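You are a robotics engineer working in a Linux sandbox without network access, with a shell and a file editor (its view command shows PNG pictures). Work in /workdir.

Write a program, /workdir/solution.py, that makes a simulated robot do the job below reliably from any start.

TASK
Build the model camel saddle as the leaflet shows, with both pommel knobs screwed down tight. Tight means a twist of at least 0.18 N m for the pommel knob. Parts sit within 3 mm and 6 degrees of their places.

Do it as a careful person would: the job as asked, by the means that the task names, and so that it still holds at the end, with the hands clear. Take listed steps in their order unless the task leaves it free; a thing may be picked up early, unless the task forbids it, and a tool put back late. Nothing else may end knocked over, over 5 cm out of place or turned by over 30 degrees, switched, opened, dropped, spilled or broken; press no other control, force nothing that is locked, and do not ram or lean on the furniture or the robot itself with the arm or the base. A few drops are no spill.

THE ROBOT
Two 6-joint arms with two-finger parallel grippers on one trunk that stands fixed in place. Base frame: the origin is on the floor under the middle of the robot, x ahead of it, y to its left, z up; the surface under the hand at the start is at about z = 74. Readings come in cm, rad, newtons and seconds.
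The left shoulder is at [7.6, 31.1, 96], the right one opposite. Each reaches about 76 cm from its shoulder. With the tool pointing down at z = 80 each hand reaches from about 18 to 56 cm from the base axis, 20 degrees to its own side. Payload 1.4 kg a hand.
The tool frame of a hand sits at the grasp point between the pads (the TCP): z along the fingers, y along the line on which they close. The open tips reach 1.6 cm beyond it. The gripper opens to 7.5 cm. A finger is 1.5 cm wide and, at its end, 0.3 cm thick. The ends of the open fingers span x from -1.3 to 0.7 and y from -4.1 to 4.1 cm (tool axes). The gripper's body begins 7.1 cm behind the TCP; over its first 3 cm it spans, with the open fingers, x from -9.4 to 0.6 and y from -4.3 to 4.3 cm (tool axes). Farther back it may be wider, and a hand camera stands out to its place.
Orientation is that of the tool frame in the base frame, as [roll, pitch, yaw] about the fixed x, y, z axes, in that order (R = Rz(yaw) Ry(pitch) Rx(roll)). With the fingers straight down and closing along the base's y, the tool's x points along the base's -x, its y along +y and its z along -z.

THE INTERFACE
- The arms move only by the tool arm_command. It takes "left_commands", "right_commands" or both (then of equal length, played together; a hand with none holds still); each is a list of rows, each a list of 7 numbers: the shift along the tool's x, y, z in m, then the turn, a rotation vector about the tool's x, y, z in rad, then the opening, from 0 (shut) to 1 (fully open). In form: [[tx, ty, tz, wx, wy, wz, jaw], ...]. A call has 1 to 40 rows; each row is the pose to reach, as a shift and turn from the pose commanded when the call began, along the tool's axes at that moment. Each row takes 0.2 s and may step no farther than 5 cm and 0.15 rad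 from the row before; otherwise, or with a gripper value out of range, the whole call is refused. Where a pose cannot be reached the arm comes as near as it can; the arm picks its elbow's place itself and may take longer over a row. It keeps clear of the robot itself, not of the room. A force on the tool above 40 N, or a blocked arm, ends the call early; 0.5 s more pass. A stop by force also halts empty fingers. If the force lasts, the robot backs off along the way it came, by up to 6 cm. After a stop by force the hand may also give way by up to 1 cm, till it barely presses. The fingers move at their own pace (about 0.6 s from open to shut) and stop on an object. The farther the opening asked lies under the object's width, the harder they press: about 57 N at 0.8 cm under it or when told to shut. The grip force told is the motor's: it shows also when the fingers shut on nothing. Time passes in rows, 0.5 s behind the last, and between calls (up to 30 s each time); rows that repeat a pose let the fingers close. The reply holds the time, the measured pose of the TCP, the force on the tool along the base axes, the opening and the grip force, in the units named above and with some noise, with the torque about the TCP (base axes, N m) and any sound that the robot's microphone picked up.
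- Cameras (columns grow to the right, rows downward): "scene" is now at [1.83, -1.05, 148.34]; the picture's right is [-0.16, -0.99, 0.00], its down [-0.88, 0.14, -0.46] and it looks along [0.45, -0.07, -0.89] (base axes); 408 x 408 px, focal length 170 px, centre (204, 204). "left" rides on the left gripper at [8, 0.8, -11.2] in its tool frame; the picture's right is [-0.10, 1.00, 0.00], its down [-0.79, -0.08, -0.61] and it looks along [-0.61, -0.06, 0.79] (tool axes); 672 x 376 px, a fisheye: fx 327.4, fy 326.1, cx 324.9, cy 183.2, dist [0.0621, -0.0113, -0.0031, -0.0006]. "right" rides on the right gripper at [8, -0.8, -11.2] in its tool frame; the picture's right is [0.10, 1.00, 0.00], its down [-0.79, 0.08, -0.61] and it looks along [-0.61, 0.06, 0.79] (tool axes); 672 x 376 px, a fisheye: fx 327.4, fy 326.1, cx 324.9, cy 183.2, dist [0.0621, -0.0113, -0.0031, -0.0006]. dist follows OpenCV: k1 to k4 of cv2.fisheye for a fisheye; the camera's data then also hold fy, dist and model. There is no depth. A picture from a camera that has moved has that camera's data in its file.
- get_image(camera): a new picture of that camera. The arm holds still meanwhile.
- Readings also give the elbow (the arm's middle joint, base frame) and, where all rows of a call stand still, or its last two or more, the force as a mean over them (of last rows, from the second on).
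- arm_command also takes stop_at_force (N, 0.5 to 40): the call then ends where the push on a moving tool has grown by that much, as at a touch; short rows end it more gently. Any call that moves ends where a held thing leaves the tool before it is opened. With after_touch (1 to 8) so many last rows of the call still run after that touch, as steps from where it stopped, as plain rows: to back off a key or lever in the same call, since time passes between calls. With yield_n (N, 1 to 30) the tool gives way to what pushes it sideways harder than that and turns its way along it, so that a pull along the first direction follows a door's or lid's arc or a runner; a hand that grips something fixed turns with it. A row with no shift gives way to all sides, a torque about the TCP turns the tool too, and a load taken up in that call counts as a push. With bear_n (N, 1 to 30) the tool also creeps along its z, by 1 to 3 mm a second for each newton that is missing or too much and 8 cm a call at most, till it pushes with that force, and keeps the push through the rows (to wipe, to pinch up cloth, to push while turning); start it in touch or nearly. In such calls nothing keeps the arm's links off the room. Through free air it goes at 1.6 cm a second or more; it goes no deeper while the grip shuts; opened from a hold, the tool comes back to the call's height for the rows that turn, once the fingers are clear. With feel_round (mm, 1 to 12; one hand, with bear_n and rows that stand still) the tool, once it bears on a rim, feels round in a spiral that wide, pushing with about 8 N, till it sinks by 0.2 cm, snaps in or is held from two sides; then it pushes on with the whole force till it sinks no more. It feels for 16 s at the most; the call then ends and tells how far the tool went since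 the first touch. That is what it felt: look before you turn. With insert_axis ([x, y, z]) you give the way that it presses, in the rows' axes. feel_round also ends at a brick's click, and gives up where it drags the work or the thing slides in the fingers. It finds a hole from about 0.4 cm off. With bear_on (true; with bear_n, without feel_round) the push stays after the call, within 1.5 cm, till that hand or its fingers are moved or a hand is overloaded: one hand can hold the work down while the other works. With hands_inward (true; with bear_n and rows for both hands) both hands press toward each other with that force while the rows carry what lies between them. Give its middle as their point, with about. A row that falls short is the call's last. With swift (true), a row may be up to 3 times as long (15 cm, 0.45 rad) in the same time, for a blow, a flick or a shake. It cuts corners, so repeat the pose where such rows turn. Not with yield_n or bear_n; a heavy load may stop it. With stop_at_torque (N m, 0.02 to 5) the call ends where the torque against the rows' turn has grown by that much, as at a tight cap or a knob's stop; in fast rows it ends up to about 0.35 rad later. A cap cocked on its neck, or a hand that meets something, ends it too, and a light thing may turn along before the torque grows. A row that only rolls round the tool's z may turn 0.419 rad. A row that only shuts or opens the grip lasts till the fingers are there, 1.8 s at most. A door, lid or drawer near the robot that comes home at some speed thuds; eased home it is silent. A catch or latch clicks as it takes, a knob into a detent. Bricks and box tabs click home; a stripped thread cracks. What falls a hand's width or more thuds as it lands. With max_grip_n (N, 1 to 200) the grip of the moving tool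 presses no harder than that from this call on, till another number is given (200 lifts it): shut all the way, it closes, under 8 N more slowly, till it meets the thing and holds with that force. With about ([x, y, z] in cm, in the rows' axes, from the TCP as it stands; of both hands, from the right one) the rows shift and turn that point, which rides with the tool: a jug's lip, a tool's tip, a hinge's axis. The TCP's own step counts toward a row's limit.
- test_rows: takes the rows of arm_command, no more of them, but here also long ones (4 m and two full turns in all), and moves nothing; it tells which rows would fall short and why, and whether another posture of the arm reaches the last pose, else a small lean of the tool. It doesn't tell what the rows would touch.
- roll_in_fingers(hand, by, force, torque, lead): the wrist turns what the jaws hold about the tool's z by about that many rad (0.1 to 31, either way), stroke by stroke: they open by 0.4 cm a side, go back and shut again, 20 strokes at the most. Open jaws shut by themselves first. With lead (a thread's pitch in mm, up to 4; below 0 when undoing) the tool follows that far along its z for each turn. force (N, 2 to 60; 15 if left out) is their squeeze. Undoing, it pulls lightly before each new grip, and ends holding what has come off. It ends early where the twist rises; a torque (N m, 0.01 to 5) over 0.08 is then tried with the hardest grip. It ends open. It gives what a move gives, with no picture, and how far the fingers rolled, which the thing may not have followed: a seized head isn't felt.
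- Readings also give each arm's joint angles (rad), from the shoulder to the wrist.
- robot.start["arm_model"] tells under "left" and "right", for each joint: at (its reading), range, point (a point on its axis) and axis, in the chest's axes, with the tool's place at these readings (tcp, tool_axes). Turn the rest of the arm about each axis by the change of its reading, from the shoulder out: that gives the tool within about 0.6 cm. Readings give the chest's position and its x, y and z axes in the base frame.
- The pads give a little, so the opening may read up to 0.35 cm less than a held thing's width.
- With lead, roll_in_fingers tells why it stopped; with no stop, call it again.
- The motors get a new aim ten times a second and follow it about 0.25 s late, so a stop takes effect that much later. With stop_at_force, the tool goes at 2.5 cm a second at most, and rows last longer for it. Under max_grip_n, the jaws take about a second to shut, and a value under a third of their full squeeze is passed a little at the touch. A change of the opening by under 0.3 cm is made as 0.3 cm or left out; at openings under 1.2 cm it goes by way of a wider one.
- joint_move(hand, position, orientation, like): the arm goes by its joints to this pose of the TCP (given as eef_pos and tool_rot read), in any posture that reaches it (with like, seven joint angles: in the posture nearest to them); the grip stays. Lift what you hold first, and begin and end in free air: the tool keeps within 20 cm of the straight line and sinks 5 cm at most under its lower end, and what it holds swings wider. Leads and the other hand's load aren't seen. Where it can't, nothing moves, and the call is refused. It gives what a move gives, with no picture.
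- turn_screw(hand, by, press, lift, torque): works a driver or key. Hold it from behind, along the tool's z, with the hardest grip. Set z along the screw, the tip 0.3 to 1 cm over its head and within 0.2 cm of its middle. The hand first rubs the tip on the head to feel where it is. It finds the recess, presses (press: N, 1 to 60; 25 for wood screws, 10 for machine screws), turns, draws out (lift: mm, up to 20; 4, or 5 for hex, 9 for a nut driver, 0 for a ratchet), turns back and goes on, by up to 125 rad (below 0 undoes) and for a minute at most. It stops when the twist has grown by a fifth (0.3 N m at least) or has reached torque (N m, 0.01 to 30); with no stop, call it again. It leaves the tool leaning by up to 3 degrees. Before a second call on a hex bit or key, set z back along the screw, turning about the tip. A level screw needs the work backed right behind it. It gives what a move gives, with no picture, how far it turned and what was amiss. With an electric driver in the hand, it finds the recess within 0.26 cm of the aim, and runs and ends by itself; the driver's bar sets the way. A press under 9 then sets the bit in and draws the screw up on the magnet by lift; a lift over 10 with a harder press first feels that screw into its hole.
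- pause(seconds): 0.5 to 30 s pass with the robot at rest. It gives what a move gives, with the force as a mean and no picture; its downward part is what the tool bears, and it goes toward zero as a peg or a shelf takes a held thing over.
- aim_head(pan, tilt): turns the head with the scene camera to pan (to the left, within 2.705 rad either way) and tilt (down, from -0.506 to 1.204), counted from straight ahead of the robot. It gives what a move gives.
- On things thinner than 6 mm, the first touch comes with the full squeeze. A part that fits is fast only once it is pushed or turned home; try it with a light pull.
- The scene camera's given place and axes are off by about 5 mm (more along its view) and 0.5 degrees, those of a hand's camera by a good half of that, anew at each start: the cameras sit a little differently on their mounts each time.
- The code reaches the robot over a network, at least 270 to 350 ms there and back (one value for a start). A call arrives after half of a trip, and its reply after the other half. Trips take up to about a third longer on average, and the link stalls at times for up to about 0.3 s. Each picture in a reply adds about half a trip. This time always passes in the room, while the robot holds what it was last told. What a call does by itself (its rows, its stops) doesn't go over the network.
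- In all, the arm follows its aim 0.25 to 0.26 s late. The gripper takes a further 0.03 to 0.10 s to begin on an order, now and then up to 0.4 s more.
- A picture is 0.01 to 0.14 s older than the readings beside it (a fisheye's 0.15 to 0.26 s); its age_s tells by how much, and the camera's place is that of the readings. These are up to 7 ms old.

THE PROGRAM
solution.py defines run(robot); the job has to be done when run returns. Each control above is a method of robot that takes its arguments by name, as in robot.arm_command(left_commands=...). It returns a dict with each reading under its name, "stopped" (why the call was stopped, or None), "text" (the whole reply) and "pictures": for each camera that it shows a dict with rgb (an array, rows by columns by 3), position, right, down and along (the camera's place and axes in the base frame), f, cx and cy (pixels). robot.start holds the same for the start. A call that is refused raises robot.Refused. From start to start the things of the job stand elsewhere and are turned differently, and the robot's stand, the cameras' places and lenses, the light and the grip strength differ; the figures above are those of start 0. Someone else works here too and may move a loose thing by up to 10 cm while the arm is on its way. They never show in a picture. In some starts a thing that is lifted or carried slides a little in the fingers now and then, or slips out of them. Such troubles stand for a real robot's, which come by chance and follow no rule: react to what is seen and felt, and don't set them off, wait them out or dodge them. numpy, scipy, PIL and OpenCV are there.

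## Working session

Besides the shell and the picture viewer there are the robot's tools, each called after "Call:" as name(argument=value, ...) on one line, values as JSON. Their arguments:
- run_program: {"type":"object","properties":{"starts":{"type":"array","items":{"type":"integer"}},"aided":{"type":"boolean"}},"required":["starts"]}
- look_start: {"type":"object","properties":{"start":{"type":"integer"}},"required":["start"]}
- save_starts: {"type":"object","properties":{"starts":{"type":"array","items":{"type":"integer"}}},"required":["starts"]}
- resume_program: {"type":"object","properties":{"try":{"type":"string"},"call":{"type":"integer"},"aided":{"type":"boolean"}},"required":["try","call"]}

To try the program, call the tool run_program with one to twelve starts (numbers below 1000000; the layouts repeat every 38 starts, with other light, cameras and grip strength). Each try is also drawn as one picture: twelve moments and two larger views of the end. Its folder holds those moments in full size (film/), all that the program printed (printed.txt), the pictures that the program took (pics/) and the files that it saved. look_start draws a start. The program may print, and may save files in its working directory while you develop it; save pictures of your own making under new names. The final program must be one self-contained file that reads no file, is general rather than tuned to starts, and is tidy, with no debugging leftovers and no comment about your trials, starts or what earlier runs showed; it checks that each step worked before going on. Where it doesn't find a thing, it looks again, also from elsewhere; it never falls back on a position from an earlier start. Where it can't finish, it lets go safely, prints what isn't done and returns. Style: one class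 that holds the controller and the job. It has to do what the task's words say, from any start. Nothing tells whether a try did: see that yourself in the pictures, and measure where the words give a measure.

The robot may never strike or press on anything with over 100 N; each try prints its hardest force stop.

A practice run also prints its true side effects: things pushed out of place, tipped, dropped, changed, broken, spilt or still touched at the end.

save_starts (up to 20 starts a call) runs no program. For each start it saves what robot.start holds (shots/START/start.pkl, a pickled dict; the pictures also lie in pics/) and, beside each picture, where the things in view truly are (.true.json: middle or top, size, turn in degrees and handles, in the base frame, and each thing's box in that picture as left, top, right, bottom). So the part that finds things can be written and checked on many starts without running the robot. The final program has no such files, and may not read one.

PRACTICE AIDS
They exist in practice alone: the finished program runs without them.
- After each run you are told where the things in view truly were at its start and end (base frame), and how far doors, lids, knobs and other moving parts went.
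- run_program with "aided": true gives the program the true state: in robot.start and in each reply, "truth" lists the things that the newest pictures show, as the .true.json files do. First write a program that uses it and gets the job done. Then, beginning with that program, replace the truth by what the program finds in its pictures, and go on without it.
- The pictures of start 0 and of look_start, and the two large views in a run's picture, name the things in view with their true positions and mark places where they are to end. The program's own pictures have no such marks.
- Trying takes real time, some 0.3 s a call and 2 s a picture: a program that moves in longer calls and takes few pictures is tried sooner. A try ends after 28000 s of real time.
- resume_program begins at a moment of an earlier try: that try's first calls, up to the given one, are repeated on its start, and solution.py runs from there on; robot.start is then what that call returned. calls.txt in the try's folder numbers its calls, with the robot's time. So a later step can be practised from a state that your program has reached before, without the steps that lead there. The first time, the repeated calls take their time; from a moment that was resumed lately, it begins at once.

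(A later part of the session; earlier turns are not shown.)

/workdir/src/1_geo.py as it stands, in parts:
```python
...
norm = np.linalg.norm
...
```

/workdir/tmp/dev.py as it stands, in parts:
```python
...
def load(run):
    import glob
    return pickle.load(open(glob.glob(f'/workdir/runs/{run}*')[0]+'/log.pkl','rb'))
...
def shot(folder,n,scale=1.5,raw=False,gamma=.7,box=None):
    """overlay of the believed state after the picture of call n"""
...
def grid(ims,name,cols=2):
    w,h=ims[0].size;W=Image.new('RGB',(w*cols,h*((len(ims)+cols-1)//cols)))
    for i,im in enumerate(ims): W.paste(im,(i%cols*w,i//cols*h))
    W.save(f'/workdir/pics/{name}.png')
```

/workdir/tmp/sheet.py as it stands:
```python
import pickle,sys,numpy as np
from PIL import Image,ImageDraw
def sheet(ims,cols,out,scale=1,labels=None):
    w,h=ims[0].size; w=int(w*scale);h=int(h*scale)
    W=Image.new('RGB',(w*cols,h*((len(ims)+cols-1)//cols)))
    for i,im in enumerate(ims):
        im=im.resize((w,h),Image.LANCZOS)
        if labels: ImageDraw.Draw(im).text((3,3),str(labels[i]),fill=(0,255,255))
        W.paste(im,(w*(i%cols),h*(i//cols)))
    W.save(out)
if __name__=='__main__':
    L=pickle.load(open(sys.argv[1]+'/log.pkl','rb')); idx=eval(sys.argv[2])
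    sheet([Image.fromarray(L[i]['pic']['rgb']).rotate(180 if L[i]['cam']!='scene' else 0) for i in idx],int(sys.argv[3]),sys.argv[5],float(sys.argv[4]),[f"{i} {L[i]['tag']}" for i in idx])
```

View /workdir/pics/a.png

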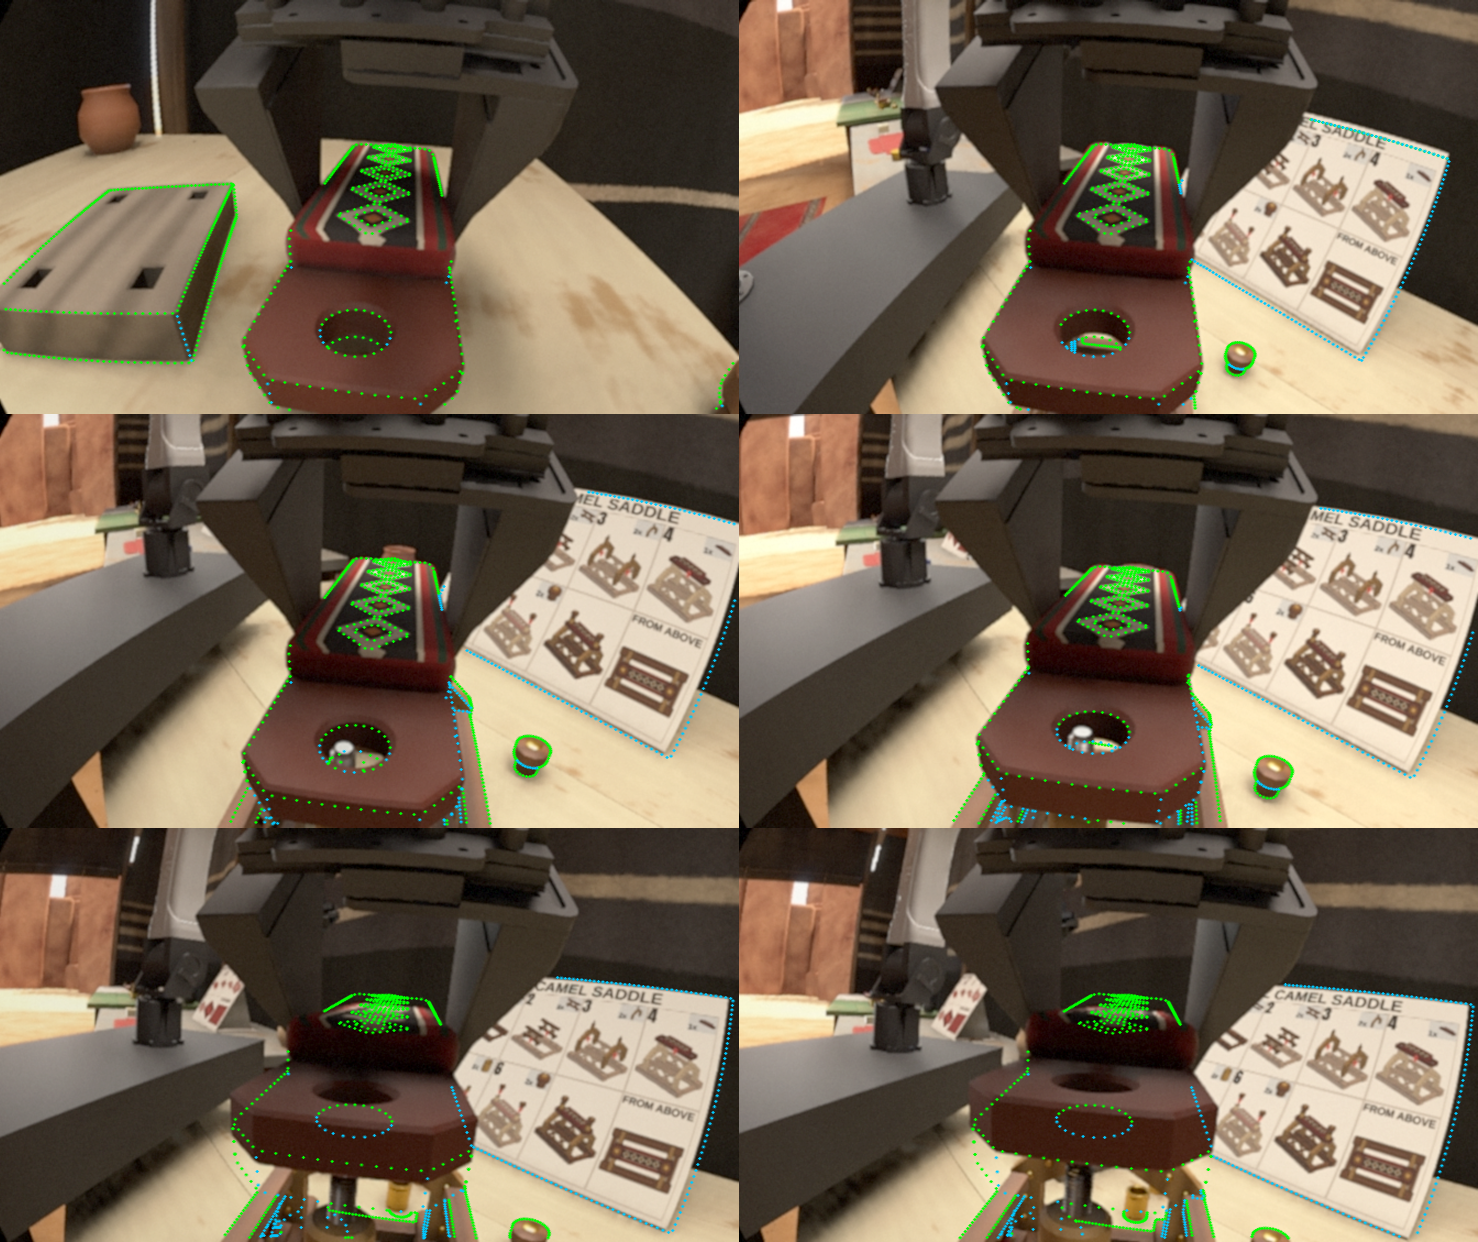

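```bash
cd /workdir && awk -F'[][]' '$2>=439 && $2<=480' runs/028_start388/notes.txt | cut -c1-170; python3 - <<'E'
exec(open('tmp/dev.py').read())
f='runs/028_start388'
grid([shot(f,n,1.1) for n in (172,446,461,464)],'a',2)
E
sed -n 1,123p src/2_arm.py
```

```text
[439]   match l cam [ 0.  -0.   0.   0.1  0.  -0. ] frame:0.72/0.66n745d0.0 rchrack:0.55/0.44n42d0.1 0.1s
[439]   seat 0.63 dz 0.17
[439] PICK r collar [20. 18.] at [0. 0.] pitch 0 yaw 0 cost 2.0
[446]   match r cam [-0.  -0.1  0.2  0.1 -0.1 -0. ] frame:0.75/0.71n613d0.1 collar!!:0.19/0.02n18d0.0 0.2s
[446]   match r cam [-0.  0.  0. -0.  0.  0.] collar!!:0.21/0.03n19d0.0 0.0s
[446] TROUBLE look:1112 < approach:1387 < reach_round:1417 < pick:1431 < pick:1963 < fetch:1809
[448]   match r cam [ 0.   0.   0.   0.  -0.1  0.1] frame:0.75/0.71n612d0.0 0.1s
[451]   match r cam [ 0.2  0.1  0.  -0.2 -0.2 -0.1] frame:0.72/0.70n608d0.2 icerack:0.86/0.83n136d0.1 knob:0.92/0.88n14d0.1 knob:0.93/0.92n22d0.2 0.1s
[456]   match l cam [ 0.1 -0.   0.1 -0.2  0.  -0.2] frame:0.80/0.78n403d0.1 rchrack:0.91/0.85n42d0.3 knob:0.91/0.86n10d0.0 0.1s
[461]   match r cam [-0.1 -0.2  0.1  0.1  0.2 -0.1] frame:0.83/0.80n582d0.0 0.1s
[461] found collar [19.7 18.1] right moved 0.1 err 0.9
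[461] surveyed
[461] PICK r collar [20. 18.] at [0. 0.] pitch 0 yaw 0 cost 2.0
[464]   match r cam [-0.  -0.1  0.1  0.  -0.1  0. ] frame:0.74/0.69n617d0.2 collar!!:0.20/0.03n20d0.0 0.3s
[464]   match r cam [ 0. -0.  0. -0. -0. -0.] collar!!:0.22/0.03n19d0.0 0.0s
[464] TROUBLE look:1112 < approach:1387 < reach_round:1417 < pick:1431 < pick:1963 < fetch:1809
[466]   match r cam [ 0.   0.   0.   0.  -0.   0.1] frame:0.75/0.70n615d0.0 0.1s
[472]   match l cam [ 0.1 -0.  -0.  -0.1  0.  -0.1] frame:0.80/0.77n498d0.1 knob:0.91/0.87n14d0.1 0.2s
[477]   match r cam [ 0.  -0.1  0.   0.1 -0.1 -0. ] frame:0.77/0.76n876d0.0 icerack:0.84/0.83n68d0.1 knob:0.92/0.88n12d0.0 0.1s
[477] TROUBLE survey:1256 < survey:1978
[479]   match r cam [ 0.   0.   0.   0.   0.1 -0.1] frame:0.77/0.76n876d0.0 icerack:0.84/0.83n68d0.0 knob:0.93/0.89n12d0.0 0.1s
# ---------------------------------------------------------------- the arm

UPPER_ARM, FOREARM, CRANK, WRIST = 26.4, np.hypot(24.5, 6), np.arctan2(6, 24.5), 7.4
HAND = np.array([4.4, 0, 16.63])
LOWEST = np.array([-2.5, -1.536, 0.035, -1.536, -1.536, -2.059])
HIGHEST = np.array([2.5, 2.059, 3.054, 1.536, 1.536, 2.059])
FULL_OPENING = 7.5


def shoulder_of(side):
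    return np.array([6.0, 30.0 * side, 96.0])


def links_of(side, joints):
    """The elbow, the two wrist joints and the tool's axes."""
    swing, lift, bend, nod, tilt, roll = joints
    angles = np.array([lift, lift + bend - CRANK, lift + bend + nod])
    lengths = np.array([UPPER_ARM, FOREARM, WRIST])
    out, up = 2 + np.cumsum(lengths * np.sin(angles)), np.cumsum(lengths * np.cos(angles))
    points = shoulder_of(side) + np.array([out * np.cos(swing), out * np.sin(swing), up]).T
    return points, rz(swing) @ ry(angles[2] - np.pi) @ rx(tilt) @ rz(roll) @ DOWN


def tool_of(side, joints):
    points, R = links_of(side, joints)
    return pose(points[2] + R @ HAND, R)


def joints_of(side, T):
    """Joint angles for one or many tool poses; the elbow is straight where a pose is too far."""
    x, y, z = np.moveaxis(T[..., :3, 3] - T[..., :3, :3] @ HAND - shoulder_of(side), -1, 0)
    swing = np.arctan2(y, x)
    c, s = np.cos(swing)[..., None], np.sin(swing)[..., None]
    first, second, third = np.moveaxis(T[..., :3, :3] @ DOWN, -2, 0)
    first, second = c * first + s * second, c * second - s * first
    lean = np.arctan2(first[..., 2], third[..., 2])
    out, up = np.hypot(x, y) - 2 + WRIST * np.sin(lean), z + WRIST * np.cos(lean)
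    elbow = np.arccos(np.clip((out ** 2 + up ** 2 - UPPER_ARM ** 2 - FOREARM ** 2) / (2 * UPPER_ARM * FOREARM), -1, 1))
    lift = np.arctan2(out, up) - np.arctan2(FOREARM * np.sin(elbow), UPPER_ARM + FOREARM * np.cos(elbow))
    return np.stack([swing, lift, elbow + CRANK, lean + np.pi - lift - elbow - CRANK,
                     -np.arcsin(np.clip(second[..., 2], -1, 1)), np.arctan2(second[..., 0], second[..., 1])], -1)


def slack(joints):
    """How far the joints are from their limits and the elbow from being stretched."""
    return np.minimum(np.minimum(joints - LOWEST, HIGHEST - joints).min(-1), (joints[..., 2] - CRANK - 0.1) / 2)


def finger_shape():
    """One finger, its pad at y = 0."""
    levels = [[(x, y, z) for x in (front, back) for y in (0, thickness)] for z, front, back, thickness in
              ((1.53, 0.63, -0.61, 0.26), (-1.39, 0.82, -2.71, 0.63), (-5.0, 0.88, -5.02, 2.07))]
    form = shape([solid(levels[0] + levels[1], np.pi), solid(levels[1] + levels[2], np.pi)],
                 hidden=[box([-4.25, 1.1, -6.05], [10.3, 2.2, 2.1])], spacing=0.15)
    form.length[form.P[:, 2] < -4.3] = 0
    return form


FINGER = finger_shape()
PALM = box([-4.2, 0, -8.6], [10.8, 9.0, 3.2])
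HAND_BODY = [PALM, box([-4.4, 0, -16], [7.4, 7.4, 12]),
             solid([(x, 2.3 * s, z) for s in BOTH
                    for x, z in ((10.6, -14), (10, -11.3), (7.2, -9.4), (-1, -10), (-1, -17))])]
BEAM_FRONT, BEAM_TOP = 16.1, 85.4
BEAM = shape([box([BEAM_FRONT - 4, 0, BEAM_TOP - 3], [8, 88, 6])]
             + [rod([6, 30 * s, 85], [6, 30 * s, 99], 6.5) for s in BOTH], spacing=0.5)
HAND_MARKS = np.array([[x, y * s, z] for s in BOTH for x, y, z in
                       ((10.4, 2.3, -11.5), (0.9, 5.95, -5), (0.9, 5.95, -7.1), (-9.4, 5.95, -6), (0.65, 4, 1.5))])


def finger_poses(width):
    return [pose([0, s * width / 2, 0], np.diag([1, s, 1])) for s in BOTH]


def hand_solids(width, load=()):
    """The planes and corners of the hand's solids in the tool's axes; `load` lists the held (shape, pose)."""
    parts = [(piece, T) for piece in FINGER.solids for T in finger_poses(width)]
    parts += [(piece, np.eye(4)) for piece in HAND_BODY] + [(form.hull, T) for form, T in load]
    corners = [apply(T, piece.corners) for piece, T in parts]
    boxes = np.array([(points.min(0), points.max(0)) for points in corners])
    return Record(planes=[piece.planes @ inv(T) for piece, T in parts], corners=np.vstack(corners),
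                  boxes=boxes, low=boxes[:, 0].min(0), high=boxes[:, 1].max(0))


def within(points, low, high):
    """The columns of `points` that lie between the bounds."""
    return points[:, ((points > low[:, None]) & (points < high[:, None])).all(0)]


def clearance(links, tool, hand, cloud, enough):
    """The arm's distance from the cloud and from the table, up to `enough`."""
    R, tip = tool[:3, :3], tool[:3, 3]
    room = min(enough, (hand.corners @ R[2]).min() + tip[2] - TABLE + 0.3)
    local = within(R.T @ cloud.T - (tip @ R)[:, None], hand.low - room, hand.high + room)
    for planes, (low, high) in zip(hand.planes, hand.boxes):
        near = within(local, low - room, high + room)
        if near.size:
            room = min(room, (planes[:, :3] @ near + planes[:, 3:]).max(0).min())
    high = cloud[cloud[:, 2] > links[:, 2].min() - 5 - room]
    for a, b, radius in ((links[0], links[1], 5.0), (links[1], links[2], 4.2)):
        if len(high):
            along = np.clip((high - a) @ (b - a) / ((b - a) @ (b - a)), 0, 1)
            room = min(room, norm(high - a - along[:, None] * (b - a), axis=1).min() - radius)
    return room


def arm_cloud(side, joints, hand):
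    """Points on an arm and its hand, for the other arm to keep away from."""
    links, R = links_of(side, joints)
    spine = np.vstack([np.linspace(links[0], links[1], 9), links[2]])
    skin = (spine[:, None] + 4.5 * np.vstack([np.eye(3), -np.eye(3)])).reshape(-1, 3)
    return np.vstack([skin] + [apply(tool_of(side, joints), np.stack(np.meshgrid(*np.linspace(low, high, 4).T), -1))
                               .reshape(-1, 3) for low, high in hand.boxes])


def joint_path(side, corners, step, turn_step):
    """Joint angles along the straight ways between the corners, in steps of limited length and turn."""
    path = []
    for a, b in zip(corners, corners[1:]):
        poses = [tool_of(side, joints) for joints in np.linspace(a, b, 6)]
        gaps = np.array([gap(A, B) for A, B in zip(poses, poses[1:])]).max(0) * 5
        path += list(np.linspace(a, b, int(max(gaps[0] / step, gaps[1] / turn_step)) + 2)[1:])
    return path
```

View /workdir/pics/a.png

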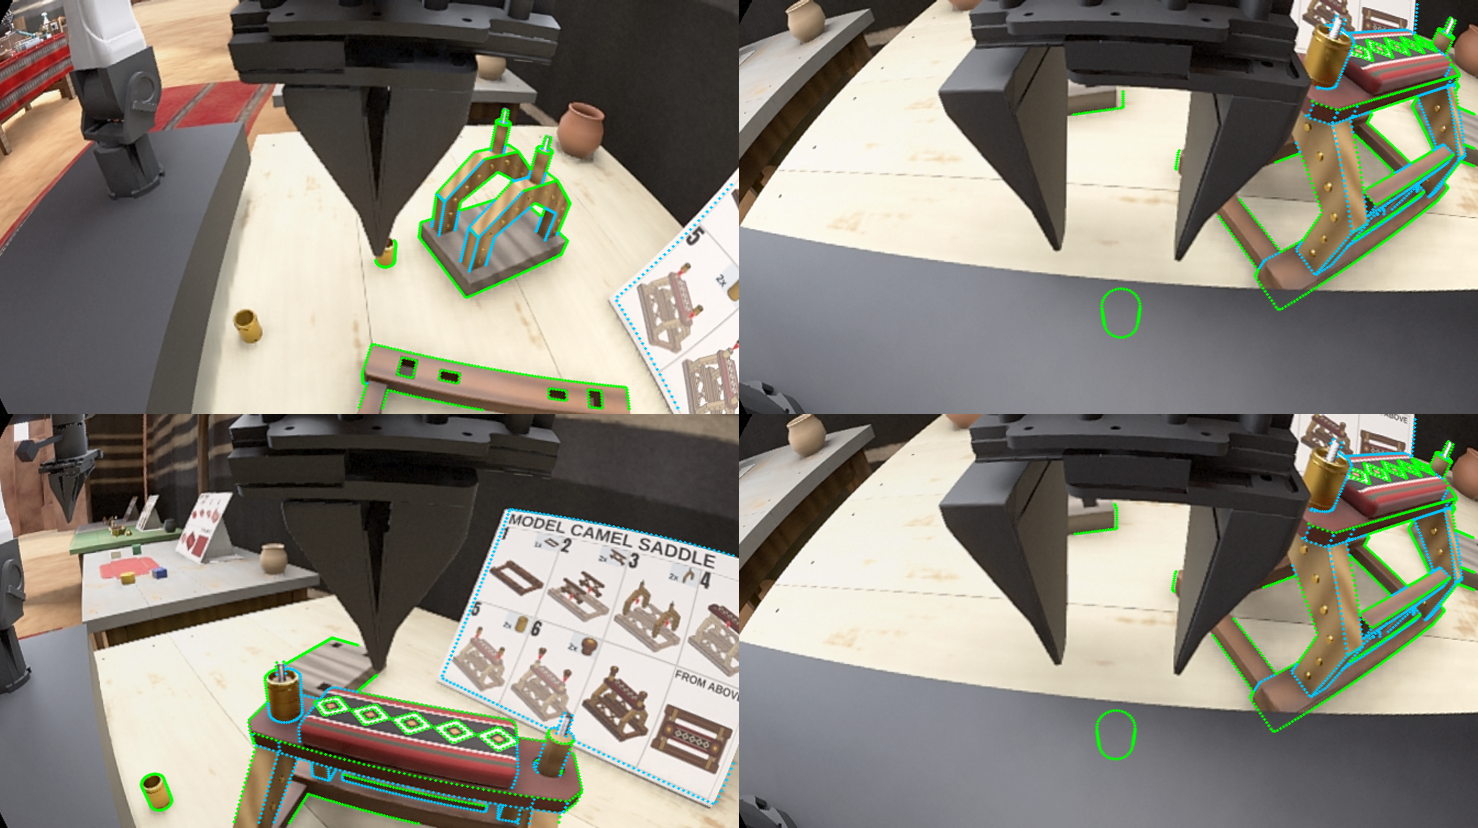

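```bash
cd /workdir && for d in runs/027_* runs/028_*; do echo "== $d"; awk '/PICK . seat/{p=1;n=0;print substr($0,1,70)} /PICK . collar/{p=0} p&&/picked w/{q=1} p&&q&&/match/{n++; if(n<=6){match($0,/frame[^ ]*/); printf "%s ", substr($0,RSTART+5,RLENGTH-5)}} p&&q&&/ down /{match($0,/true-believed.*/); print "\n   " substr($0,RSTART)} /PICK/{q=0}' $d/notes.txt; done; grep -n "def first_hit" -A22 src/1_geo.py
```

```text
== runs/027_start14
[31] PICK r seat [22.  3.] at [-3.  0.] pitch 21 yaw -3 cost 4.7
[49] PICK r seat [22.  3.] at [-3.  0.] pitch 21 yaw -3 cost 4.8
[50] PICK r seat [22.  3.] at [-3.  0.] pitch 21 yaw -3 cost 4.6
[51] PICK r seat [22.  3.] at [-3.  0.] pitch 21 yaw -3 cost 4.7
[52] PICK r seat [22.  3.] at [-3.  0.] pitch 21 yaw -3 cost 4.9
== runs/027_start32
== runs/028_start385
[30] PICK r seat [ 27. -22.] at [-3.  0.] pitch 0 yaw 0 cost 1.3
:0.86/0.79n94d0.0 :0.87/0.82n95d0.0 :0.84/0.81n62d0.0 :0.89/0.79n48d0.0  :0.83/0.82n311d0.2 
   true-believed [-0.03 -0.01 -0.02] yaw 0.0 tilt 0/0.2

   true-believed [ 0.02 -0.   -0.01] yaw 0.1 tilt 0/0.3

   true-believed [ 0.03  0.02 -0.05] yaw -0.2 tilt 0/0.1

   true-believed [-0.05 -0.08  0.01] yaw -0.1 tilt 1/0.2
[326] PICK r seat [ 50. -44.] at [-3.  0.] pitch 0 yaw 0 cost 0.8
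:0.64/0.60n74d0.1 :0.54/0.50n183d0.0 :0.50/0.46n209d0.0 :0.51/0.46n216d0.0 :0.53/0.49n231d0.0 :0.56/0.51n217d0.0 
   true-believed [ 0.23 -0.02 -0.19] yaw -0.9 tilt 1/0.2
== runs/028_start388
[356] PICK r seat [ 31. -24.] at [ 3. -0.] pitch 10 yaw 180 cost 1.2
:0.77/0.66n89d0.1 :0.66/0.57n241d0.1 :0.68/0.66n240d0.0 :0.71/0.68n244d0.0 :0.73/0.70n260d0.0 :0.70/0.69n277d0.0 
   true-believed [-0.06 -0.07  0.04] yaw 0.0 tilt 1/0.3
== runs/028_start393
[218] PICK r seat [ 60. -14.] at [ 3. -0.] pitch 30 yaw 180 cost 1.8
 !!:0.44/0.31n129d0.0 :0.67/0.53n79d1.3 :0.74/0.61n82d0.1 :0.72/0.43n100d0.0 :0.67/0.42n91d0.0 
   true-believed [-0.6   0.11 -0.53] yaw 1.1 tilt 1/0.4

   true-believed [-0.11 -0.13 -0.42] yaw -1.9 tilt 2/4.3
== runs/028_start394
[227] PICK l seat [25.  3.] at [ 3. -0.] pitch 0 yaw 180 cost 0.9
:0.58/0.44n136d0.1 :0.72/0.71n177d0.1 :0.66/0.64n205d0.0 :0.67/0.65n233d0.0 :0.66/0.63n238d0.0 :0.65/0.63n246d0.0 
   true-believed [-0.23  0.03 -0.09] yaw 0.1 tilt 0/0.1
== runs/028_start399
[589] PICK r seat [ 30. -20.] at [-3.  0.] pitch 20 yaw 0 cost 1.3
 :0.86/0.76n80d0.2 :0.84/0.82n113d0.0 :0.76/0.66n164d0.0 :0.79/0.73n162d0.0 :0.76/0.69n174d0.0 
   true-believed [ 0.13  0.03 -0.09] yaw -0.1 tilt 0/0.2
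== runs/028_start412
[289] PICK r seat [ 49. -21.] at [-3.  0.] pitch 20 yaw 0 cost 1.4
:0.79/0.76n41d0.1 :0.74/0.48n96d0.0 :0.69/0.42n118d0.1 :0.70/0.49n117d0.0 :0.75/0.61n147d0.1 :0.73/0.63n156d0.0 
   true-believed [ 0.46 -0.   -0.23] yaw -0.9 tilt 1/0.2

   true-believed [ 0.63  0.07 -0.25] yaw 0.0 tilt 1/0.1

   true-believed [ 1.78  0.04 -0.34] yaw 0.5 tilt 0/3.0

   true-believed [ 1.16 -0.02 -0.21] yaw -0.3 tilt 1/3.3

   true-believed [ 0.05 -0.05  0.02] yaw -0.2 tilt 0/0.1
199:def first_hit(eye, points, bodies):
200-    """Where the rays from the eye first meet one of the (shape, pose) bodies; 1 is at the points."""
201-    hit = np.full(len(points), np.inf)
202-    for form, T in bodies:
203-        back = inv(T)
204-        origin = apply(back, eye)
205-        rays = apply(back, points) - origin
206-        units = unit(rays)
207-        for piece in form.solids:
208-            to = piece.middle - origin
209-            near = np.flatnonzero(to @ to - np.maximum(units @ to, 0) ** 2 < piece.radius ** 2)
210-            if len(near):
211-                slope = rays[near] @ piece.planes[:, :3].T
212-                slope[np.abs(slope) < 1e-9] = 1e-9
213-                t = -(piece.planes[:, :3] @ origin + piece.planes[:, 3]) / slope
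214-                enter = np.where(slope < 0, t, 0).max(1)
215-                leave = np.where(slope > 0, t, np.inf).min(1)
216-                hit[near] = np.minimum(hit[near], np.where(enter < leave, enter, np.inf))
217-    return hit
218-
219-
```

```bash
cd /workdir && python3 - <<'E'
exec(open('tmp/dev.py').read())
Z=[]
for f in sorted(glob.glob('runs/028_*')):
    L=pickle.load(open(f+'/log.pkl','rb'))
    S={e['n']:e for e in L if e['what']=='send'}
    for e in L:
        if e['what']=='down':
            k=0
            while e['n']-1-2*k in S and k<4+e['more']:
                s=S[e['n']-1-2*k];Z.append(((s['read']-s['goal'])[2,3],norm((s['read']-s['goal'])[:2,3]),f[-3:],s['n']));k+=1
Z.sort(reverse=True);print(len(Z),[(round(z[0],2),z[2],z[3]) for z in Z[:14]]);print(np.percentile([z[0] for z in Z],[1,10,50,90,99]),np.percentile([z[1] for z in Z],[50,90,99]))
E
grep -h "hold\*" runs/02[78]*/notes.txt | cut -c1-150; cat tmp/rep.sh; cat tmp/ed.py
```

```text
762 [(np.float64(1.53), '393', 276), (np.float64(1.44), '393', 272), (np.float64(1.41), '393', 270), (np.float64(1.4), '393', 278), (np.float64(1.39), '412', 345), (np.float64(1.35), '393', 274), (np.float64(1.35), '412', 347), (np.float64(1.33), '412', 353), (np.float64(1.31), '412', 351), (np.float64(1.26), '412', 349), (np.float64(1.18), '412', 383), (np.float64(1.17), '412', 377), (np.float64(1.17), '412', 375), (np.float64(1.16), '412', 381)]
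[-0.53 -0.25 -0.06  0.12  1.32] [0.1  0.21 0.87]
[184]   hold* side lattice 0.59 0.55 n58 c9 [ 0.45 -0.13 -1.04 -0.19 -3.08  0.12] true-believed [0.23 0.12 1.06] yaw -0.2 tilt 0/1.1
[261]   hold* seat 0.71 0.71 n289 c4 [ 0.05 -0.04 -0.12 -0.14 -3.99 -0.14] true-believed [ 0.68  0.3  -0.49] yaw -0.3 tilt 1/1.1
[271]   hold* seat 0.56 0.52 n270 c4 [ 0.18 -0.01 -0.21 -0.07 -6.29  0.1 ] true-believed [ 0.73  0.29 -0.25] yaw -1.2 tilt 0/0.5
[351]   hold* collar 0.82 0.79 n13 c0 [ 0.03 -0.09  0.15 -0.    0.   -0.  ] true-believed [-0.02  0.14 -0.03] yaw -0.0 tilt 1/0.9
[365]   hold* collar 0.77 0.75 n13 c0 [-0.04  0.07 -0.13  0.   -0.   -0.  ] true-believed [ 0.02 -0.04  0.05] yaw -0.0 tilt 0/0.3
[427]   hold* knob 0.58 0.56 n19 c0 [ 0.08  0.09  0.19  0.01  0.01 -0.  ] true-believed [-0.04 -0.1  -0.19] yaw 0.0 tilt 1/0.1
[667]   hold* collar 0.73 0.58 n14 c0 [ 0.05 -0.12 -0.23 -0.    0.    0.  ] true-believed [0.04 0.   0.14] yaw 0.0 tilt 1/0.2
[673]   hold* collar 0.81 0.72 n14 c0 [ 0.03 -0.08  0.08  0.   -0.01 -0.  ] true-believed [0.   0.14 0.04] yaw 0.0 tilt 1/0.2
[711]   hold* collar 0.66 0.66 n16 c0 [ 0.06  0.01  0.08  0.01 -0.   -0.  ] true-believed [-0.03 -0.11  0.22] yaw -0.0 tilt 0/0.1
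[1067]   hold* knob 0.78 0.73 n31 c1 [-0.12  0.06  0.34  0.01 -0.   -0.  ] true-believed [ 0.04 -0.34 -0.42] yaw 0.0 tilt 0/0.4
[156]   hold* side lattice 0.75 0.71 n77 c4 [-0.45 -0.05 -1.03 -0.33  2.24 -0.15] true-believed [0.1  0.15 0.02] yaw -0.7 tilt 21/21.4
[326]   hold* seat 0.79 0.72 n275 c4 [-0.24 -0.04 -0.12 -0.28  4.41  0.14] true-believed [ 0.63  0.12 -0.2 ] yaw -0.3 tilt 3/3.7
[346]   hold* seat 0.70 0.59 n278 c6 [ 0.03  0.01 -0.35  0.02  6.43 -0.22] true-believed [ 1.3   0.11 -0.16] yaw -0.1 tilt 1/0.5
[356]   hold* seat 0.76 0.74 n280 c5 [ 0.27  0.04 -0.26  0.02  3.69  0.01] true-believed [ 1.4  -0.01  0.03] yaw 0.4 tilt 1/0.9
[386]   hold* seat 0.59 0.57 n271 c4 [-0.22 -0.01 -0.26 -0.07  6.37  0.12] true-believed [0.33 0.2  0.01] yaw -0.6 tilt 1/1.2
[413]   hold* seat 0.61 0.56 n145 c1 [-0.01 -0.01 -0.01  0.09  0.88 -0.2 ] true-believed [ 0.16 -0.04 -0.05] yaw 0.2 tilt 0/0.3
[443]   hold* collar 0.78 0.74 n14 c0 [-0.05  0.05  0.14  0.   -0.   -0.  ] true-believed [ 0.06 -0.06 -0.26] yaw -0.0 tilt 0/0.2
[486]   hold* collar 0.90 0.84 n25 c0 [-0.07 -0.02  0.25  0.01  0.    0.  ] true-believed [ 0.12  0.   -0.16] yaw -0.0 tilt 0/0.1
export OMP_NUM_THREADS=1 OPENBLAS_NUM_THREADS=1
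python3 tmp/replay.py "${2:-023_start[045]}" tmp/r1.pkl ${1:-4} & python3 tmp/replay.py "${3:-023_start[236]}" tmp/r2.pkl ${1:-4}; wait; python3 tmp/rstat.py tmp/r1.pkl tmp/r2.pkl
class Ed:
    def __init__(s,f): s.f='/workdir/'+f; s.s=open(s.f).read()
    def sub(s,a,b):
        assert s.s.count(a)==1,(s.s.count(a),a); s.s=s.s.replace(a,b); s.w(); return s
    def cut(s,a,b,new):
        i=s.s.index(a); j=s.s.index(b,i+1) if b else len(s.s); s.s=s.s[:i]+new+s.s[j:]; s.w(); return s
    def w(s): open(s.f,'w').write(s.s)
```

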